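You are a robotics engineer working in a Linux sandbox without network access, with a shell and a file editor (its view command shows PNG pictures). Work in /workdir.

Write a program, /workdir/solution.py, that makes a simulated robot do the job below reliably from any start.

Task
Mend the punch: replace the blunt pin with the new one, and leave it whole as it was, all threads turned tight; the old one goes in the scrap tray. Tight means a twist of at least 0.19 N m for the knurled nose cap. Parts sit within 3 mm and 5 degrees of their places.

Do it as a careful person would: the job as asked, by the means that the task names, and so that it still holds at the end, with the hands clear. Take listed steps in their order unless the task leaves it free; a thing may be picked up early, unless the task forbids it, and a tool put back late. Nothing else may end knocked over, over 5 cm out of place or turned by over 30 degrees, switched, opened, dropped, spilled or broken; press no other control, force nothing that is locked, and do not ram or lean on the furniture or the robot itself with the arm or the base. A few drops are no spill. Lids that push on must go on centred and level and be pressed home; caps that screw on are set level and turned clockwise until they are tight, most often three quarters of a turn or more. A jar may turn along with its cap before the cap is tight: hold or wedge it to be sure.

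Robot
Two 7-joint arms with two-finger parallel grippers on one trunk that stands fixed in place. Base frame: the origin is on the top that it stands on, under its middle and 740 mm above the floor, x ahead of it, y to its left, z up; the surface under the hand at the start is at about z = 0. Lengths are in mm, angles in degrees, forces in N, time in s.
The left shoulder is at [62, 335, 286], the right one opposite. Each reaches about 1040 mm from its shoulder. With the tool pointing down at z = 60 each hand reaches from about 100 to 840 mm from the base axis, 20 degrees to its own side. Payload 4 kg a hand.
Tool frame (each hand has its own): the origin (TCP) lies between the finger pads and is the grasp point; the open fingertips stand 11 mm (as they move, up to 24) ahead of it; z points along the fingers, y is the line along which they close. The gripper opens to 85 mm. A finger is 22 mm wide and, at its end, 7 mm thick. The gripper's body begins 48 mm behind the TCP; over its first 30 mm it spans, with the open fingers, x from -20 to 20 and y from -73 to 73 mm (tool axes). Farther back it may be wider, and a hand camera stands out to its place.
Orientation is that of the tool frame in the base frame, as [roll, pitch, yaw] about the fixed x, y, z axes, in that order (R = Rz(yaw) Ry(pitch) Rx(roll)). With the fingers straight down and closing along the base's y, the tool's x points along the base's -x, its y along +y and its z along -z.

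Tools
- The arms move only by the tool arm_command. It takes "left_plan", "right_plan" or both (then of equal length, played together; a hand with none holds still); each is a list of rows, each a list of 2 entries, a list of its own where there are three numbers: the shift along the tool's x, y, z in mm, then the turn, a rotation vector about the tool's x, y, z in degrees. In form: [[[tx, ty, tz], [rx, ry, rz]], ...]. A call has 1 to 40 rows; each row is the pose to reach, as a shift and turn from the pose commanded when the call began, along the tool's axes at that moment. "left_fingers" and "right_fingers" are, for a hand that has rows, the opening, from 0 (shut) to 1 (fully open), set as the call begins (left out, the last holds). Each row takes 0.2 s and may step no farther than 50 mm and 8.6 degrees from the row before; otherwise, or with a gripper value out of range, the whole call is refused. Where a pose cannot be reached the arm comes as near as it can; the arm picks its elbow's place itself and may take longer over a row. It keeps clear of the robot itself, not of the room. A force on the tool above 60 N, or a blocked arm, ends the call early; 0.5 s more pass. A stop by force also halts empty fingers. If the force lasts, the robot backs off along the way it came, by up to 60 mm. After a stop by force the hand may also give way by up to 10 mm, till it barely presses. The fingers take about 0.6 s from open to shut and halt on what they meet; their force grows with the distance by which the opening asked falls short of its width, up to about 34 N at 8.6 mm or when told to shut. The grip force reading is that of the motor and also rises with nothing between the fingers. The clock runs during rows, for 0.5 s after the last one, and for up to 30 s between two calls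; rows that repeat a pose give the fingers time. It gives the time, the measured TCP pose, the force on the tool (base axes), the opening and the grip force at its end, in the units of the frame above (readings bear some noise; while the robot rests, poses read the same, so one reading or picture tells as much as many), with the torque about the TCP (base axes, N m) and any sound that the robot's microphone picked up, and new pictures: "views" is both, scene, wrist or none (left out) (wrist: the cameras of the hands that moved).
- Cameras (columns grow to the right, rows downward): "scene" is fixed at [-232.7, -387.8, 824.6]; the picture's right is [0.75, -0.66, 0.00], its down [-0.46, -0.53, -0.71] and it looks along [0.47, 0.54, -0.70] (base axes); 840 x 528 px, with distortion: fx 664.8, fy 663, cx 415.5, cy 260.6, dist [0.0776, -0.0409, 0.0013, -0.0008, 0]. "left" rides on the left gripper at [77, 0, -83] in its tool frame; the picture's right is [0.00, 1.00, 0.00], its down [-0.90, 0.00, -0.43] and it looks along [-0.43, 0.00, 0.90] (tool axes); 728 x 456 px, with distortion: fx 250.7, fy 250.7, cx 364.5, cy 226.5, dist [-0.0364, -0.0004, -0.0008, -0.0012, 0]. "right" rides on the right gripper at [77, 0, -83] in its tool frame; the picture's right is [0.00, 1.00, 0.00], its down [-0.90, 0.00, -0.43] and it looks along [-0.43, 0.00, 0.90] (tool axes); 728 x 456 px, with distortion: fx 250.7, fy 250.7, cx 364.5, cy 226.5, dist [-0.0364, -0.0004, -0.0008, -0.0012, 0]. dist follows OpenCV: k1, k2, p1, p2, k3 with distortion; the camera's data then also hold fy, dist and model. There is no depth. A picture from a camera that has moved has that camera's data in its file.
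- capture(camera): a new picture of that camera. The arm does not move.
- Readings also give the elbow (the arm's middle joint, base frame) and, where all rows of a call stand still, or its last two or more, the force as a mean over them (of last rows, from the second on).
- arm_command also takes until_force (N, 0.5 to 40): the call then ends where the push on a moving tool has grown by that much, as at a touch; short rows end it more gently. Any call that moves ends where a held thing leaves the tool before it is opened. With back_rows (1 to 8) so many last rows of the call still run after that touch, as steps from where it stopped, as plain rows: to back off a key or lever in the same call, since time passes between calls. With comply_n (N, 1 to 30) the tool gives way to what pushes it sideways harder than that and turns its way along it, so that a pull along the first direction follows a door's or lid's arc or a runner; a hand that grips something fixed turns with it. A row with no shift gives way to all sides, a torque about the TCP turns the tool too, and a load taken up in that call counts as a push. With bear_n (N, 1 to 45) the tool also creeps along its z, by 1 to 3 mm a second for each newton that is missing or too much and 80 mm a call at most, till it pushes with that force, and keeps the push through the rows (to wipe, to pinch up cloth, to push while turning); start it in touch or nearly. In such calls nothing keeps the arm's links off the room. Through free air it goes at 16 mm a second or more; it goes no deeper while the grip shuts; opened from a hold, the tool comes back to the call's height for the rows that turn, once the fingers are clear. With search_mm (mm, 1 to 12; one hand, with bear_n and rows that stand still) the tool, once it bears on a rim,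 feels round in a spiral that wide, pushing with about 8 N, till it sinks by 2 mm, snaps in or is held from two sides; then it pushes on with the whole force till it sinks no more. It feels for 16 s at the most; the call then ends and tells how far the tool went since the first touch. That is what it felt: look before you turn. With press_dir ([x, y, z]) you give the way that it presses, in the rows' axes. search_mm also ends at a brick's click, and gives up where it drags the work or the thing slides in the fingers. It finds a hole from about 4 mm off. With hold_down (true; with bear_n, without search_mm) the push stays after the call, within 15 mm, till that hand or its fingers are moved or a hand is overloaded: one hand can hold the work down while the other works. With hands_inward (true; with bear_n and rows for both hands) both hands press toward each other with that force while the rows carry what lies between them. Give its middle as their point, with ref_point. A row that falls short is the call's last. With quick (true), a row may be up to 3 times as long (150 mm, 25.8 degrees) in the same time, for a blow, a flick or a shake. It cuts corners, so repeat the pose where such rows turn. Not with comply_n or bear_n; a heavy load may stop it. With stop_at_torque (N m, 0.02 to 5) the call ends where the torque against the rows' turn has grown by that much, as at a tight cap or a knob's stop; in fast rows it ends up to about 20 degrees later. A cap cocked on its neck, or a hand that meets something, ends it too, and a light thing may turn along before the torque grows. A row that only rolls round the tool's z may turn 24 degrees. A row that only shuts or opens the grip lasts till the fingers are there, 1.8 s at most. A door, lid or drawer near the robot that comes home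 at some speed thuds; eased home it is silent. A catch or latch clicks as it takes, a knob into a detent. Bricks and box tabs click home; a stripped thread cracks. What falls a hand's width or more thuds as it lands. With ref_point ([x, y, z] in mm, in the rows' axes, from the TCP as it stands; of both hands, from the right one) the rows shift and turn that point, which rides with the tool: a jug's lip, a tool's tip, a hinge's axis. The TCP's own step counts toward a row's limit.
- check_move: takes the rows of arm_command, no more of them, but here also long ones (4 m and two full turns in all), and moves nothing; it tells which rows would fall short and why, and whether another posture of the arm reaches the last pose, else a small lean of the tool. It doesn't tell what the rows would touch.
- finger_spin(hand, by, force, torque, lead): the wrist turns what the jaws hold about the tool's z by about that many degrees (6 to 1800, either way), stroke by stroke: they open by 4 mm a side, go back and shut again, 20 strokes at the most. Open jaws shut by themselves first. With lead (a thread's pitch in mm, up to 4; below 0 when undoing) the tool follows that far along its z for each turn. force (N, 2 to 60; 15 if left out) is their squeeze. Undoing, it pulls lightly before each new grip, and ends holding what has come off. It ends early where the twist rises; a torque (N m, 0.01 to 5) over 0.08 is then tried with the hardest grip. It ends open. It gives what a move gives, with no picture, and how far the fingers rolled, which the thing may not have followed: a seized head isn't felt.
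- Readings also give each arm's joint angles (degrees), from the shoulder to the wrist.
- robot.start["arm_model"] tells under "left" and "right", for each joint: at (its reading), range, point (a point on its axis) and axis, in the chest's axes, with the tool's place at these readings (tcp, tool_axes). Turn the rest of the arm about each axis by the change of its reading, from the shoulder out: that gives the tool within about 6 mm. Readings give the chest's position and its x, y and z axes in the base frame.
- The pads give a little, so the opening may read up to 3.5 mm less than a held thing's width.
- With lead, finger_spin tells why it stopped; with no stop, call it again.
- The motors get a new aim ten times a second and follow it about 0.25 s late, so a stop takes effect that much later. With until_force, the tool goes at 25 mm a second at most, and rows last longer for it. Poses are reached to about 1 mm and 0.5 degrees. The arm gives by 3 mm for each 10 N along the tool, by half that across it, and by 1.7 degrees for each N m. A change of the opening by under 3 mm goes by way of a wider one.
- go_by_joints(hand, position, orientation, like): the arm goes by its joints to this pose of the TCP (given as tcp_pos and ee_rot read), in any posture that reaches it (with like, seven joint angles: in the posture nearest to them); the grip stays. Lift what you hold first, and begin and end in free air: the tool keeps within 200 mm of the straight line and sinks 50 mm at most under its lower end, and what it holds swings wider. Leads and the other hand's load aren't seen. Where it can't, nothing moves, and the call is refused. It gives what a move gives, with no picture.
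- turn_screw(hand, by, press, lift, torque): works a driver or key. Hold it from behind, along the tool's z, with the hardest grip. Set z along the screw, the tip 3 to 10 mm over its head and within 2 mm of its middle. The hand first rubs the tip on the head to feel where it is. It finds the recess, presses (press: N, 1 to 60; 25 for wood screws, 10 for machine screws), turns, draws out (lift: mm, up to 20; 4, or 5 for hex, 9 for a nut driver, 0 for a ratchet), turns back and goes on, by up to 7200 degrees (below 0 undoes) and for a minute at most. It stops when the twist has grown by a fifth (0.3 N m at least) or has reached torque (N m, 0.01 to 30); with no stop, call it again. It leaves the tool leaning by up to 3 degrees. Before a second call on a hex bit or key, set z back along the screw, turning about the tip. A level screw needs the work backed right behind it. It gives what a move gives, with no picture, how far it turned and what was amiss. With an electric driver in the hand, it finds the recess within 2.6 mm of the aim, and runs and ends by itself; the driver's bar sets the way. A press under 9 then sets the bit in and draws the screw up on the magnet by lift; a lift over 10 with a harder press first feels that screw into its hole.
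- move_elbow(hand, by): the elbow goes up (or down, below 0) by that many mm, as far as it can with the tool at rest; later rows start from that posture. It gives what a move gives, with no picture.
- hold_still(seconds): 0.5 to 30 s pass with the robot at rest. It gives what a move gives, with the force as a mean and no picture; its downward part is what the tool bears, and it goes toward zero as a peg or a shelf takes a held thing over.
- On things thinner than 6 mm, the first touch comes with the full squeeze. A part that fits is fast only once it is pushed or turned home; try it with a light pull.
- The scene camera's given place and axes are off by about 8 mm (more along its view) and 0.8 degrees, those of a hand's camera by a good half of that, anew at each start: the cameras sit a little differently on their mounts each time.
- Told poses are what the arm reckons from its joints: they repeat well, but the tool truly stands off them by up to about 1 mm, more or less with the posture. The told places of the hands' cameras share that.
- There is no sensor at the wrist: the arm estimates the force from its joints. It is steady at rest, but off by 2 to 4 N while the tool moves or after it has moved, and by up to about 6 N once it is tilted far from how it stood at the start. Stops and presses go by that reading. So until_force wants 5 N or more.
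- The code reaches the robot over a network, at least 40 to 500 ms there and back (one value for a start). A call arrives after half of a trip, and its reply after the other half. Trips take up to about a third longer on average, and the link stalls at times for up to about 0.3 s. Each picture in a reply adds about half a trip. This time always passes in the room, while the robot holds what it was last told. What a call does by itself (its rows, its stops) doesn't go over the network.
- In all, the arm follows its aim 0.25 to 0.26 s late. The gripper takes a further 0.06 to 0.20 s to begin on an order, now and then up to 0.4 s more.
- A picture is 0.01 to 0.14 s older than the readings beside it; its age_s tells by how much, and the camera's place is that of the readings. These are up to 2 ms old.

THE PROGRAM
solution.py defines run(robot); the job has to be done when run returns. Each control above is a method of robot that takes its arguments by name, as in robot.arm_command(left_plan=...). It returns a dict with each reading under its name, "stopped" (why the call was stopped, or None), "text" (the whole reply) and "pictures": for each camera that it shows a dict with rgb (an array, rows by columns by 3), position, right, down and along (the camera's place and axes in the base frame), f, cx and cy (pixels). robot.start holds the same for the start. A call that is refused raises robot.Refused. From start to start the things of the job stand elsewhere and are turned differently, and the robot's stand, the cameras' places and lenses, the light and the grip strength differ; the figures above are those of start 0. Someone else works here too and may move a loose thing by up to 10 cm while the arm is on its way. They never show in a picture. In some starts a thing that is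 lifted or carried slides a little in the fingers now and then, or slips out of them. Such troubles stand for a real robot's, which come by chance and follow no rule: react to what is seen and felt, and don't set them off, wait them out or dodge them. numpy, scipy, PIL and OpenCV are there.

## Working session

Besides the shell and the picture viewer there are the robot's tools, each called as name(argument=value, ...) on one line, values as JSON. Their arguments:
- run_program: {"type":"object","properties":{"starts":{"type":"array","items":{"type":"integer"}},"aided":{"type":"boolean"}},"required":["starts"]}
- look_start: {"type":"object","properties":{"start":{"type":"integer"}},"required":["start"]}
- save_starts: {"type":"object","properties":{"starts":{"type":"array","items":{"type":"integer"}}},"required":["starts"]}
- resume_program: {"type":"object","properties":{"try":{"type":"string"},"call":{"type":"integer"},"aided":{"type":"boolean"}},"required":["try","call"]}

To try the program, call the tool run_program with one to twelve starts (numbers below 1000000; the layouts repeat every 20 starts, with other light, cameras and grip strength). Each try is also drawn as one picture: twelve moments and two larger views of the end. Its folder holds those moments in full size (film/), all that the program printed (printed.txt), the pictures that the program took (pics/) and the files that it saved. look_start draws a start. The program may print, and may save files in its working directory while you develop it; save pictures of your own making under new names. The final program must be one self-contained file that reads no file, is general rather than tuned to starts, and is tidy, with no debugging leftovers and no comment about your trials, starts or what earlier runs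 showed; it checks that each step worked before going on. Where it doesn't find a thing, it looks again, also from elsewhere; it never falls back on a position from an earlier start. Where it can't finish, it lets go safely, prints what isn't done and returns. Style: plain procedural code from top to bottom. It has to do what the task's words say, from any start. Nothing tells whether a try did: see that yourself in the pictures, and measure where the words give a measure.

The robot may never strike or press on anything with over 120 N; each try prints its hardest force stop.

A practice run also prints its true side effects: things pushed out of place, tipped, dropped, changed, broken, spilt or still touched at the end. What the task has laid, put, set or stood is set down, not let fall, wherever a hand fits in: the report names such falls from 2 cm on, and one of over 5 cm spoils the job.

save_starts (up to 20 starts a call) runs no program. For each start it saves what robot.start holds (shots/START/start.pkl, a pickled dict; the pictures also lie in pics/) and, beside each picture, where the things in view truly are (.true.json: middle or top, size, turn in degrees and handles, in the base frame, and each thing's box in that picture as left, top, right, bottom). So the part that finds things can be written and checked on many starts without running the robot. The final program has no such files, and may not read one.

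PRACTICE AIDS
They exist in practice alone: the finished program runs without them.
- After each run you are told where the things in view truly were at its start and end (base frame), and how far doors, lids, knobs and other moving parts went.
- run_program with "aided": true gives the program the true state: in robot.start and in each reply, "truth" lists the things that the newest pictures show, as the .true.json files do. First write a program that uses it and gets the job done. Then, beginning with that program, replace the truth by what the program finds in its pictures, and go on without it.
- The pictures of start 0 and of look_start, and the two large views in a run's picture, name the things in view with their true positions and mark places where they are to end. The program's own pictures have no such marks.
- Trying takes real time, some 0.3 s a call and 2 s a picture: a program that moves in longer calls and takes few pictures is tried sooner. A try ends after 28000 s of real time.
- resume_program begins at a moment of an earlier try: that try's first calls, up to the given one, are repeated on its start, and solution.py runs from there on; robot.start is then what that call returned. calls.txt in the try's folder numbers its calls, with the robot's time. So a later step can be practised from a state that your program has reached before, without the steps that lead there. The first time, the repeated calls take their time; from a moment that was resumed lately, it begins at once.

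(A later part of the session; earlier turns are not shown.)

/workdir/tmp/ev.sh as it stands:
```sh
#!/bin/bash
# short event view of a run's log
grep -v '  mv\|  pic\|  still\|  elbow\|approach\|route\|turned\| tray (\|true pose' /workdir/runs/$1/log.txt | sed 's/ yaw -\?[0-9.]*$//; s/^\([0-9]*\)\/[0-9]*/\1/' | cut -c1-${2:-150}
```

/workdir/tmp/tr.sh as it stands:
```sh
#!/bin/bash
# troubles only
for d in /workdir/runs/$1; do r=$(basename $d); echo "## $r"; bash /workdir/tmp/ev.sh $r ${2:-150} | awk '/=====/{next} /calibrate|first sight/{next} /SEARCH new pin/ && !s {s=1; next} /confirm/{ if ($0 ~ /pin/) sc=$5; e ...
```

run_program(starts=[431,440,441,442,443,444,445,446,447,448,449,450], aided=true)

```text
start 431: the program ran to its end; ended at 588 s after 313 calls; force stops 0; side effects: none; picture: runs/040_start431/film.png
truly, at the start (base frame, mm): new pin middle [482.0, -3.0, 40.0], turned -97.0 degrees; knurled nose cap middle [470.0, -97.0, 94.0], turned 0.0 degrees; blunt pin middle [470.0, -97.0, 97.0], turned 0.0 degrees; scrap tray top [710.0, -72.0, 4.0], turned 0.0 degrees; marking punch leaflet middle [452.0, 187.0, 133.0], turned -8.0 degrees
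truly, at the end (base frame, mm): new pin middle [470.0, -97.0, 97.0], turned -98.0 degrees; knurled nose cap middle [470.0, -97.0, 94.0], turned 179.0 degrees; blunt pin middle [706.0, -71.0, 13.0], turned -81.0 degrees; scrap tray top [710.0, -72.0, 4.0], turned 0.0 degrees; marking punch leaflet middle [452.0, 187.0, 133.0], turned -8.0 degrees; scrap tray middle [710.0, -72.0, 14.0], turned 0.0 degrees
The punch is mended and the old pin is in the scrap tray.

start 440: the program ran to its end; ended at 539 s after 273 calls; force stops 0; side effects: none; picture: runs/040_start440/film.png
truly, at the start (base frame, mm): new pin middle [112.0, 82.0, 40.0], turned -89.0 degrees; knurled nose cap middle [203.0, 80.0, 94.0], turned -90.0 degrees; blunt pin middle [203.0, 80.0, 97.0], turned -90.0 degrees; scrap tray top [228.0, -160.0, 4.0], turned -90.0 degrees; marking punch leaflet middle [528.0, 160.0, 133.0], turned -96.0 degrees; scrap tray middle [228.0, -160.0, 14.0], turned -90.0 degrees
truly, at the end (base frame, mm): new pin middle [203.0, 80.0, 97.0], turned -89.0 degrees; knurled nose cap middle [203.0, 80.0, 94.0], turned 88.0 degrees; blunt pin middle [227.0, -157.0, 13.0], turned 180.0 degrees; scrap tray top [228.0, -160.0, 4.0], turned -90.0 degrees; scrap tray middle [228.0, -160.0, 14.0], turned -90.0 degrees; marking punch leaflet middle [528.0, 160.0, 133.0], turned -96.0 degrees
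The punch is mended and the old pin is in the scrap tray.

start 441: the program ran to its end; ended at 676 s after 361 calls; force stops 0; side effects: none; picture: runs/040_start441/film.png
truly, at the start (base frame, mm): new pin middle [188.0, -89.0, 40.0], turned -91.0 degrees; knurled nose cap middle [153.0, -20.0, 94.0], turned -90.0 degrees; blunt pin middle [153.0, -20.0, 97.0], turned -90.0 degrees; scrap tray top [178.0, -260.0, 4.0], turned -90.0 degrees; marking punch leaflet middle [494.0, -79.0, 133.0], turned -92.0 degrees; scrap tray middle [178.0, -260.0, 14.0], turned -90.0 degrees
truly, at the end (base frame, mm): new pin middle [153.0, -20.0, 97.0], turned -90.0 degrees; knurled nose cap middle [153.0, -20.0, 94.0], turned 64.0 degrees; blunt pin middle [177.0, -257.0, 13.0], turned 155.0 degrees; scrap tray top [178.0, -260.0, 4.0], turned -90.0 degrees; scrap tray middle [178.0, -260.0, 14.0], turned -90.0 degrees; marking punch leaflet middle [494.0, -79.0, 133.0], turned -92.0 degrees
The punch is mended and the old pin is in the scrap tray.

start 442: the program ran to its end; ended at 585 s after 294 calls; force stops 0; side effects: none; picture: runs/040_start442/film.png
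truly, at the start (base frame, mm): new pin middle [256.0, 208.0, 40.0], turned 126.0 degrees; knurled nose cap middle [203.0, -20.0, 94.0], turned -90.0 degrees; blunt pin middle [203.0, -20.0, 97.0], turned -90.0 degrees; scrap tray top [228.0, -260.0, 4.0], turned -90.0 degrees; marking punch leaflet middle [617.0, 113.0, 133.0], turned -85.0 degrees; scrap tray middle [228.0, -260.0, 14.0], turned -90.0 degrees
truly, at the end (base frame, mm): new pin middle [203.0, -20.0, 97.0], turned 126.0 degrees; knurled nose cap middle [203.0, -20.0, 94.0], turned 44.0 degrees; blunt pin middle [240.0, -256.0, 13.0], turned 170.0 degrees; scrap tray top [228.0, -260.0, 4.0], turned -90.0 degrees; scrap tray middle [228.0, -260.0, 14.0], turned -90.0 degrees
The punch is mended and the old pin is in the scrap tray.

start 443: the program ran to its end; ended at 556 s after 317 calls; force stops 0; side effects: none; picture: runs/040_start443/film.png
truly, at the start (base frame, mm): new pin middle [265.0, -2.0, 40.0], turned 69.0 degrees; knurled nose cap middle [253.0, -70.0, 94.0], turned -90.0 degrees; blunt pin middle [253.0, -70.0, 97.0], turned -90.0 degrees; scrap tray top [278.0, -310.0, 4.0], turned -90.0 degrees; marking punch leaflet middle [558.0, -35.0, 133.0], turned -97.0 degrees; scrap tray middle [278.0, -310.0, 14.0], turned -90.0 degrees
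truly, at the end (base frame, mm): new pin middle [253.0, -70.0, 97.0], turned 69.0 degrees; knurled nose cap middle [253.0, -70.0, 94.0], turned -90.0 degrees; blunt pin middle [279.0, -307.0, 13.0], turned 2.0 degrees; scrap tray top [278.0, -310.0, 4.0], turned -90.0 degrees; marking punch leaflet middle [558.0, -35.0, 133.0], turned -97.0 degrees; scrap tray middle [278.0, -310.0, 14.0], turned -90.0 degrees
The punch is mended and the old pin is in the scrap tray.

start 444: the program ran to its end; ended at 605 s after 347 calls; force stops 0; side effects: none; picture: runs/040_start444/film.png
truly, at the start (base frame, mm): new pin middle [150.0, 95.0, 40.0], turned 11.0 degrees; knurled nose cap middle [203.0, 130.0, 94.0], turned -90.0 degrees; blunt pin middle [203.0, 130.0, 97.0], turned -90.0 degrees; scrap tray top [228.0, -110.0, 4.0], turned -90.0 degrees; marking punch leaflet middle [581.0, 144.0, 133.0], turned -94.0 degrees; scrap tray middle [228.0, -110.0, 14.0], turned -90.0 degrees
truly, at the end (base frame, mm): new pin middle [203.0, 130.0, 97.0], turned 25.0 degrees; knurled nose cap middle [203.0, 130.0, 94.0], turned -69.0 degrees; blunt pin middle [240.0, -114.0, 13.0], turned 165.0 degrees; scrap tray top [228.0, -110.0, 4.0], turned -90.0 degrees; scrap tray middle [228.0, -110.0, 14.0], turned -90.0 degrees; marking punch leaflet middle [581.0, 144.0, 133.0], turned -94.0 degrees
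The punch is mended and the old pin is in the scrap tray.

start 445: the program ran to its end; ended at 512 s after 270 calls; force stops 0; side effects: none; picture: runs/040_start445/film.png
truly, at the start (base frame, mm): new pin middle [94.0, 125.0, 40.0], turned 45.0 degrees; knurled nose cap middle [203.0, 130.0, 94.0], turned -90.0 degrees; blunt pin middle [203.0, 130.0, 97.0], turned -90.0 degrees; scrap tray top [228.0, -110.0, 4.0], turned -90.0 degrees; marking punch leaflet middle [570.0, 29.0, 133.0], turned -85.0 degrees; scrap tray middle [228.0, -110.0, 14.0], turned -90.0 degrees
truly, at the end (base frame, mm): new pin middle [203.0, 130.0, 97.0], turned 45.0 degrees; knurled nose cap middle [203.0, 130.0, 94.0], turned 90.0 degrees; blunt pin middle [229.0, -113.0, 13.0], turned -10.0 degrees; scrap tray top [228.0, -110.0, 4.0], turned -90.0 degrees; scrap tray middle [228.0, -110.0, 14.0], turned -90.0 degrees; marking punch leaflet middle [570.0, 29.0, 133.0], turned -85.0 degrees
The punch is mended and the old pin is in the scrap tray.

start 446: the program ran to its end; ended at 516 s after 289 calls; force stops 0; side effects: none; picture: runs/040_start446/film.png
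truly, at the start (base frame, mm): new pin middle [155.0, 12.0, 40.0], turned -156.0 degrees; knurled nose cap middle [203.0, 80.0, 94.0], turned -90.0 degrees; blunt pin middle [203.0, 80.0, 97.0], turned -90.0 degrees; scrap tray top [228.0, -160.0, 4.0], turned -90.0 degrees; marking punch leaflet middle [557.0, -52.0, 133.0], turned -70.0 degrees; scrap tray middle [228.0, -160.0, 14.0], turned -90.0 degrees
truly, at the end (base frame, mm): new pin middle [203.0, 80.0, 97.0], turned -157.0 degrees; knurled nose cap middle [203.0, 80.0, 94.0], turned 90.0 degrees; blunt pin middle [241.0, -157.0, 13.0], turned 8.0 degrees; scrap tray top [228.0, -160.0, 4.0], turned -90.0 degrees; scrap tray middle [228.0, -160.0, 14.0], turned -90.0 degrees; marking punch leaflet middle [557.0, -52.0, 133.0], turned -70.0 degrees
The punch is mended and the old pin is in the scrap tray.

start 447: the program ran to its end; ended at 579 s after 282 calls; force stops 0; side effects: none; picture: runs/040_start447/film.png
truly, at the start (base frame, mm): new pin middle [286.0, 201.0, 40.0], turned -88.0 degrees; knurled nose cap middle [203.0, 130.0, 94.0], turned -90.0 degrees; blunt pin middle [203.0, 130.0, 97.0], turned -90.0 degrees; scrap tray top [228.0, -110.0, 4.0], turned -90.0 degrees; marking punch leaflet middle [555.0, 198.0, 133.0], turned -107.0 degrees; scrap tray middle [228.0, -110.0, 14.0], turned -90.0 degrees
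truly, at the end (base frame, mm): new pin middle [203.0, 130.0, 97.0], turned -104.0 degrees; knurled nose cap middle [203.0, 130.0, 94.0], turned 89.0 degrees; blunt pin middle [231.0, -118.0, 13.0], turned -16.0 degrees; scrap tray top [228.0, -110.0, 4.0], turned -90.0 degrees; scrap tray middle [228.0, -110.0, 14.0], turned -90.0 degrees; marking punch leaflet middle [555.0, 198.0, 133.0], turned -107.0 degrees
The punch is mended and the old pin is in the scrap tray.

start 448: the program ran to its end; ended at 547 s after 282 calls; force stops 0; side effects: none; picture: runs/040_start448/film.png
truly, at the start (base frame, mm): new pin middle [220.0, 51.0, 40.0], turned 156.0 degrees; knurled nose cap middle [153.0, -70.0, 94.0], turned -90.0 degrees; blunt pin middle [153.0, -70.0, 97.0], turned -90.0 degrees; scrap tray top [178.0, -310.0, 4.0], turned -90.0 degrees; marking punch leaflet middle [488.0, 10.0, 133.0], turned -104.0 degrees
truly, at the end (base frame, mm): new pin middle [153.0, -70.0, 97.0], turned 157.0 degrees; knurled nose cap middle [153.0, -70.0, 94.0], turned 97.0 degrees; blunt pin middle [181.0, -306.0, 13.0], turned 171.0 degrees; scrap tray top [178.0, -310.0, 4.0], turned -90.0 degrees; scrap tray middle [178.0, -310.0, 14.0], turned -90.0 degrees; marking punch leaflet middle [488.0, 10.0, 133.0], turned -104.0 degrees
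The punch is mended and the old pin is in the scrap tray.

start 449: the program ran to its end; ended at 672 s after 331 calls; force stops 0; side effects: none; picture: runs/040_start449/film.png
truly, at the start (base frame, mm): new pin middle [145.0, 19.0, 40.0], turned 177.0 degrees; knurled nose cap middle [253.0, -20.0, 94.0], turned -90.0 degrees; blunt pin middle [253.0, -20.0, 97.0], turned -90.0 degrees; scrap tray top [278.0, -260.0, 4.0], turned -90.0 degrees; marking punch leaflet middle [528.0, -105.0, 133.0], turned -106.0 degrees; scrap tray middle [278.0, -260.0, 14.0], turned -90.0 degrees
truly, at the end (base frame, mm): new pin middle [253.0, -20.0, 97.0], turned 177.0 degrees; knurled nose cap middle [253.0, -20.0, 94.0], turned 46.0 degrees; blunt pin middle [283.0, -254.0, 13.0], turned -26.0 degrees; scrap tray top [278.0, -260.0, 4.0], turned -90.0 degrees; marking punch leaflet middle [528.0, -105.0, 133.0], turned -106.0 degrees; scrap tray middle [278.0, -260.0, 14.0], turned -90.0 degrees
The punch is mended and the old pin is in the scrap tray.

start 450: the program ran to its end; ended at 551 s after 277 calls; force stops 0; side effects: none; picture: runs/040_start450/film.png
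truly, at the start (base frame, mm): new pin middle [227.0, -87.0, 40.0], turned -170.0 degrees; knurled nose cap middle [153.0, -70.0, 94.0], turned -90.0 degrees; blunt pin middle [153.0, -70.0, 97.0], turned -90.0 degrees; scrap tray top [178.0, -310.0, 4.0], turned -90.0 degrees; marking punch leaflet middle [514.0, 45.0, 133.0], turned -93.0 degrees
truly, at the end (base frame, mm): new pin middle [153.0, -70.0, 97.0], turned -169.0 degrees; knurled nose cap middle [153.0, -70.0, 94.0], turned 68.0 degrees; blunt pin middle [176.0, -312.0, 13.0], turned 161.0 degrees; scrap tray top [178.0, -311.0, 4.0], turned -90.0 degrees; scrap tray middle [178.0, -311.0, 14.0], turned -90.0 degrees; marking punch leaflet middle [514.0, 45.0, 133.0], turned -93.0 degrees
The punch is mended and the old pin is in the scrap tray.
```

```bash
cd /workdir && bash tmp/tr.sh '040_start*' 140 | grep -v "posture\|edges\|in tray 0.[45]" | head -120
```

```text
## 040_start431
364 SEARCH spring [594.7 -221.8 0.00] (28 29 30) ((541.0 -279.0 11.0) 0 -47.0)
364 sighting spring (1.26 [540.9 -278.1 11.0] [0.00 0.00 1.00]) TRUE [541.0, -279.0, 11.0] tilt 0
380   closer spring (1.21 [541.1 -278.5 11.0] [0.00 0.00 1.00]) TRUE [541.0, -279.0, 11.0] tilt 0
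574 tight 0.00 0.42 -0.03
583 tight -0.01 0.48 0.08
## 040_start440
523 tight 0.06 0.57 -0.10
534 tight -0.04 0.49 -0.20
## 040_start441
542 tight -0.05 0.36 0.07
565 tight -0.02 0.43 -0.10
572 tight -0.04 0.37 0.16
593 tight -0.08 0.41 0.07
600 tight -0.28 0.20 0.01
622 tight -0.04 0.46 0.02
640 tight -0.14 0.28 0.02
652 tight 0.08 0.59 0.07
671 tight 0.01 0.61 0.03
## 040_start442
317 SEARCH old pin [228.0 -260.0 0.00] (24 25 26) ((240.0 -256.0 13.0) 95 170.0)
317 sighting old pin (0.91 [238.5 -256.2 12.7] [-0.01 1.00 -0.10]) TRUE [240.0, -256.0, 13.0] tilt 95
354 on punch new pin 0.32 5.0 TRUE [203.0, -20.0, 97.0] tilt 0
564 tight 0.04 0.55 0.07
579 tight 0.16 0.60 0.09
## 040_start443
351 DROPPED bush [251.8 -70.4 166.1]
366 SEARCH bush [251.8 -70.4 0.00] (31 32 33) ((341.0 -2.00 8.0) 0 -141.0)
366 on punch bush -0.07 3.0 TRUE [341.0, -2.0, 8.0] tilt 0
366 askew bush 0.06 [261.6 -67.4 44.0] [0.00 0.00 1.00] TRUE [341.0, -2.0, 8.0] tilt 0
366 sighting bush (1.23 [340.2 -1.79 8.0] [0.00 0.00 1.00]) TRUE [341.0, -2.0, 8.0] tilt 0
387   closer bush (1.19 [340.5 -1.94 8.0] [0.00 0.00 1.00]) TRUE [341.0, -2.0, 8.0] tilt 0
546 tight 0.09 0.51 0.00
552 tight -0.13 0.34 -0.03
## 040_start444
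110 SEARCH new pin [14.3 -293.5 0.00] () None
135 SEARCH new pin [202.7 128.7 0.00] (22 23 24) ((150.0 95.0 40.0) 0 11.0)
135 askew new pin 0.05 [210.5 132.7 141.1] [0.44 0.26 0.86] TRUE [150.0, 95.0, 40.0] tilt 0
135 sighting new pin (0.90 [150.4 96.3 40.0] [0.00 0.00 1.00]) TRUE [150.0, 95.0, 40.0] tilt 0
360 SEARCH old pin [228.0 -110.0 0.00] (33 34 35) ((240.0 -114.0 13.0) 95 165.0)
360 sighting old pin (0.93 [238.7 -114.2 12.7] [-0.02 -1.00 -0.10]) TRUE [240.0, -114.0, 13.0] tilt 95
593 tight 0.09 0.52 -0.02
600 tight 0.01 0.45 0.08
## 040_start445
496 tight -0.05 0.36 -0.01
507 tight 0.00 0.54 0.11
## 040_start446
266 in tray 0.28 ([238.4 -157.8 13.1] [0.16 0.98 -0.08]) TRUE [241.0, -157.0, 13.0] tilt 95
280 SEARCH old pin [228.0 -161.0 0.00] (24 25 26) ((241.0 -157.0 13.0) 95 8.0)
280 sighting old pin (0.88 [240.4 -158.4 12.7] [0.02 1.00 -0.10]) TRUE [241.0, -157.0, 13.0] tilt 95
400 fit cap [-0.72 -0.89 3.2]
492 tight -0.07 0.34 0.11
503 tight 0.14 0.56 0.09
512 tight 0.08 0.66 0.03
## 040_start447
539 tight -0.08 0.35 0.13
559 tight 0.15 0.59 0.11
574 tight -0.02 0.72 0.06
## 040_start448
529 tight -0.22 0.38 -0.19
542 tight -0.25 0.32 -0.22
## 040_start449
459 SEARCH cap [374.1 6.6 0.00] (34 35 36) ((336.0 -22.0 29.0) 0 61.0)
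459 sighting cap (1.21 [334.3 -21.0 29.0] [0.00 0.00 1.00]) TRUE [336.0, -22.0, 29.0] tilt 0
628 tight 0.04 0.49 0.33
646 tight -0.03 0.39 0.00
666 tight 0.32 0.79 -0.04
## 040_start450
533 tight 0.18 0.60 0.28
546 tight 0.13 0.61 0.09
```

```bash
cd /workdir && grep -h "first sight" runs/03[478]*/log.txt runs/040*/log.txt | sed 's/^.*first sight //' | awk '{print}' | cut -c1-190 | sort | head -12; awk -F/ '$1>=535 && $1<=602' runs/040_start441/log.txt | sed 's/ j \[[^]]*\]//; s/ e \[[^]]*\]//' | cut -c1-170 | head -60
```

```text
((0.49 [228.2 -36.8 8.7] [0.99 -0.08 -0.10]) (0.48 [229.3 -37.9 8.7] [-0.99 -0.05 -0.10])) TRUE [150.0, 95.0, 40.0] tilt 0 yaw 11.0
((0.57 [14.3 -293.5 40.7] [0.33 0.22 0.92]) (0.56 [-27.8 -340.8 8.7] [-0.60 -0.79 -0.10])) TRUE [150.0, 95.0, 40.0] tilt 0 yaw 11.0
((0.57 [7.7 -297.6 41.3] [0.33 0.21 0.92]) (0.52 [-21.0 -329.3 8.7] [-0.60 -0.80 -0.10])) TRUE [150.0, 95.0, 40.0] tilt 0 yaw 11.0
((0.59 [304.5 370.7 8.7] [-0.04 0.99 -0.10]) (0.55 [14.2 -289.3 41.2] [0.18 0.05 0.98])) TRUE [150.0, 95.0, 40.0] tilt 0 yaw 11.0
((0.71 [222.1 233.3 8.7] [-0.96 0.26 -0.10]) (0.59 [311.7 168.4 19.5] [-0.00 -1.00 0.02])) TRUE [222.0, 234.0, 9.0] tilt 95 yaw -129.0
((0.78 [481.1 -1.48 40.0] [0.00 0.00 1.00]) (0.55 [636.9 -71.0 8.7] [0.08 -0.99 -0.10])) TRUE [482.0, -3.0, 40.0] tilt 0 yaw -97.0
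((0.82 [481.5 -2.42 40.0] [0.00 0.00 1.00]) (0.56 [639.4 -70.5 8.7] [0.00 -1.00 -0.10])) TRUE [482.0, -3.0, 40.0] tilt 0 yaw -97.0
((0.83 [255.3 209.5 40.0] [0.00 0.00 1.00]) (0.60 [313.5 226.8 23.4] [-0.16 0.95 -0.28])) TRUE [256.0, 208.0, 40.0] tilt 0 yaw 126.0
((0.83 [264.7 -2.62 40.0] [0.00 0.00 1.00]) (0.57 [-14.4 -323.4 8.7] [-0.60 -0.80 -0.10])) TRUE [265.0, -2.0, 40.0] tilt 0 yaw 69.0
((0.84 [256.2 208.0 40.0] [0.00 0.00 1.00]) (0.53 [-34.2 337.6 8.7] [0.81 -0.57 -0.10])) TRUE [256.0, 208.0, 40.0] tilt 0 yaw 126.0
((0.84 [265.2 -2.22 40.0] [0.00 0.00 1.00]) (0.63 [-13.9 -322.3 8.7] [-0.59 -0.80 -0.10])) TRUE [265.0, -2.0, 40.0] tilt 0 yaw 70.0
((0.88 [189.0 -89.0 40.0] [0.00 0.00 1.00]) (0.48 [256.9 227.5 8.7] [0.05 -0.99 -0.10])) TRUE [188.0, -89.0, 40.0] tilt 0 yaw -91.0
535/17   mv l [152.7 -19.8 108.0] [-2 0] F [-1.20 1.60 -1.70] Tz 0.27 g 35.6  
536/17   mv l [152.7 -19.8 108.0] [-3 0] F [-1.50 1.90 -1.60] Tz 0.25 g 35.6  
537/17   mv l [152.7 -19.8 108.0] [-5 0] F [-1.60 2.10 -1.60] Tz 0.26 g 35.6  
538/17   mv l [152.7 -19.8 108.0] [-6 0] F [-2.20 2.60 -1.80] Tz 0.19 g 35.6  
539/17   mv l [152.7 -19.8 108.0] [-8 0] F [-1.60 2.30 -1.80] Tz 0.18 g 35.6  
540/17   mv l [152.7 -19.8 108.0] [-9 0] F [-1.20 2.00 -1.90] Tz 0.36 g 35.6  
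542/17   mv l [152.7 -19.8 108.0] [-10 0] F [-1.10 2.30 -1.40] Tz 0.07 g 52.4 {'left_fingers': 0.611764705882353} 
542/17 tight -0.05 0.36 0.07
544/17   mv l [152.7 -19.8 108.0] [5 0] F [0.00 2.40 -1.10] Tz -0.02 g 52.4 {'left_fingers': 0.611764705882353} 
545/17   mv l [152.4 -18.7 108.0] [5 0] F [0.80 2.50 -1.20] Tz -0.08 g 52.4  
548/17   mv l [152.3 -19.0 107.0] [-12 0] F [-0.80 -0.10 -0.90] Tz -0.08 g 36.0 {'stop_at_torque': 0.3, 'left_fingers': 0.0} (stopped in row 8 (left hand): the torque gre
548/17 turned 9 False 0.01 -0.08
550/17   mv l [153.1 -20.0 108.0] [4 0] F [-1.10 0.50 0.00] Tz -0.03 g 52.4 {'left_fingers': 0.611764705882353} 
552/17   mv l [153.1 -20.0 108.0] [4 0] F [-1.10 1.00 0.10] Tz -0.02 g 36.9 {'left_fingers': 0.0} 
553/17   mv l [153.1 -20.0 108.0] [3 0] F [-0.90 0.50 0.10] Tz 0.33 g 36.9  
554/17   mv l [153.1 -20.0 108.0] [2 0] F [-1.00 0.80 0.20] Tz 0.32 g 36.9  
555/17   mv l [153.1 -20.0 108.0] [0 0] F [-1.20 0.40 0.20] Tz 0.32 g 36.9  
556/17   mv l [153.1 -20.0 108.0] [-1 0] F [-1.20 0.70 0.30] Tz 0.16 g 36.9  
557/17   mv l [153.1 -20.0 108.0] [-3 0] F [-1.10 -0.10 -0.50] Tz 0.20 g 36.9  
558/17   mv l [153.1 -20.0 108.0] [-4 0] F [-1.40 0.70 -1.00] Tz 0.06 g 36.3  
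559/17   mv l [153.1 -20.0 108.0] [-6 0] F [-1.50 0.10 -1.10] Tz 0.09 g 36.3  
560/17   mv l [153.1 -20.0 108.0] [-7 0] F [-1.40 0.80 -1.00] Tz -0.02 g 36.0  
561/17   mv l [153.1 -20.0 108.0] [-9 0] F [-1.70 1.10 -1.20] Tz -0.07 g 36.0  
562/17   mv l [153.1 -20.0 108.0] [-10 0] F [-1.30 1.10 -1.70] Tz 0.12 g 35.6  
563/17   mv l [153.1 -20.0 108.0] [-11 0] F [-1.30 0.40 -0.90] Tz 0.43 g 35.6  
565/17   mv l [153.1 -20.0 108.0] [-12 0] F [-1.40 2.00 -1.30] Tz -0.10 g 52.4 {'left_fingers': 0.611764705882353} 
565/17 tight -0.02 0.43 -0.10
567/17   mv l [153.1 -20.0 108.0] [4 0] F [0.10 0.50 -0.30] Tz 0.03 g 52.4 {'left_fingers': 0.611764705882353} 
568/17   mv l [152.4 -18.7 108.0] [4 0] F [-0.40 1.40 -0.70] Tz -0.03 g 52.4  
570/17   mv l [152.7 -18.6 108.1] [4 0] F [0.20 -1.50 -1.00] Tz -0.04 g 36.9 {'left_fingers': 0.0} 
571/17   mv l [152.7 -18.6 108.1] [4 0] F [0.90 -0.60 1.40] Tz 0.37 g 36.9  
572/17   mv l [152.7 -18.6 108.1] [3 0] F [-1.20 1.20 -1.40] Tz 0.16 g 52.4 {'left_fingers': 0.611764705882353} 
572/17 tight -0.04 0.37 0.16
574/17   mv l [152.7 -18.6 108.0] [4 0] F [-1.30 1.50 -1.80] Tz 0.06 g 52.4 {'left_fingers': 0.611764705882353} 
577/17   mv l [152.7 -18.6 107.0] [-13 0] F [-0.30 -0.10 -2.20] Tz 0.06 g 36.0 {'stop_at_torque': 0.3, 'left_fingers': 0.0} (stopped in row 8 (left hand): the torque grew
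577/17 turned 10 False 0.00 0.06
579/17   mv l [152.8 -19.8 108.0] [4 0] F [0.90 1.50 -1.10] Tz 0.06 g 52.4 {'left_fingers': 0.611764705882353} 
581/17   mv l [152.8 -19.8 108.0] [4 0] F [0.80 1.40 -0.90] Tz -0.08 g 36.9 {'left_fingers': 0.0} 
582/17   mv l [152.8 -19.8 108.0] [3 0] F [0.50 1.00 -1.00] Tz 0.27 g 36.9  
583/17   mv l [152.8 -19.8 108.0] [2 0] F [0.60 1.70 -1.10] Tz 0.26 g 36.9  
584/17   mv l [152.8 -19.8 108.0] [0 0] F [0.50 1.80 -0.90] Tz 0.17 g 36.9  
585/17   mv l [152.8 -19.8 108.0] [-1 0] F [0.60 0.90 -0.70] Tz 0.24 g 36.9  
586/17   mv l [152.8 -19.8 108.0] [-3 0] F [0.50 0.30 -1.30] Tz 0.25 g 36.9  
587/17   mv l [152.8 -19.8 108.0] [-5 0] F [-0.50 0.70 -0.60] Tz 0.15 g 36.3  
588/17   mv l [152.8 -19.8 108.0] [-6 0] F [-1.20 0.30 -0.40] Tz 0.12 g 36.3  
589/17   mv l [152.8 -19.8 108.0] [-8 0] F [0.00 -1.80 -1.00] Tz 0.01 g 36.0  
590/17   mv l [152.8 -19.8 108.0] [-9 0] F [0.30 -1.30 -1.20] Tz 0.00 g 36.0  
591/17   mv l [152.8 -19.8 108.0] [-10 0] F [0.60 0.00 -1.40] Tz 0.41 g 35.6  
593/17   mv l [152.8 -19.8 108.0] [-11 0] F [0.00 1.50 -1.10] Tz 0.07 g 52.4 {'left_fingers': 0.611764705882353} 
593/17 tight -0.08 0.41 0.07
595/17   mv l [152.8 -19.8 108.0] [4 0] F [0.60 1.30 -2.20] Tz 0.10 g 52.4 {'left_fingers': 0.611764705882353} 
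596/17   mv l [152.4 -18.7 108.0] [4 0] F [0.70 1.10 -2.80] Tz 0.01 g 52.4  
598/17   mv l [152.3 -18.5 108.0] [4 0] F [0.60 -1.90 -2.40] Tz -0.28 g 36.9 {'left_fingers': 0.0} 
598/17   mv l [152.3 -18.5 108.0] [3 0] F [-0.40 -1.90 -2.10] Tz 0.20 g 36.9  
600/17   mv l [152.3 -18.5 108.0] [3 0] F [-0.30 1.90 -1.60] Tz 0.01 g 52.4 {'left_fingers': 0.611764705882353} 
600/17 tight -0.28 0.20 0.01
602/17   mv l [152.3 -18.5 108.0] [4 0] F [-0.60 2.10 -1.60] Tz 0.10 g 52.4 {'left_fingers': 0.611764705882353} 
```

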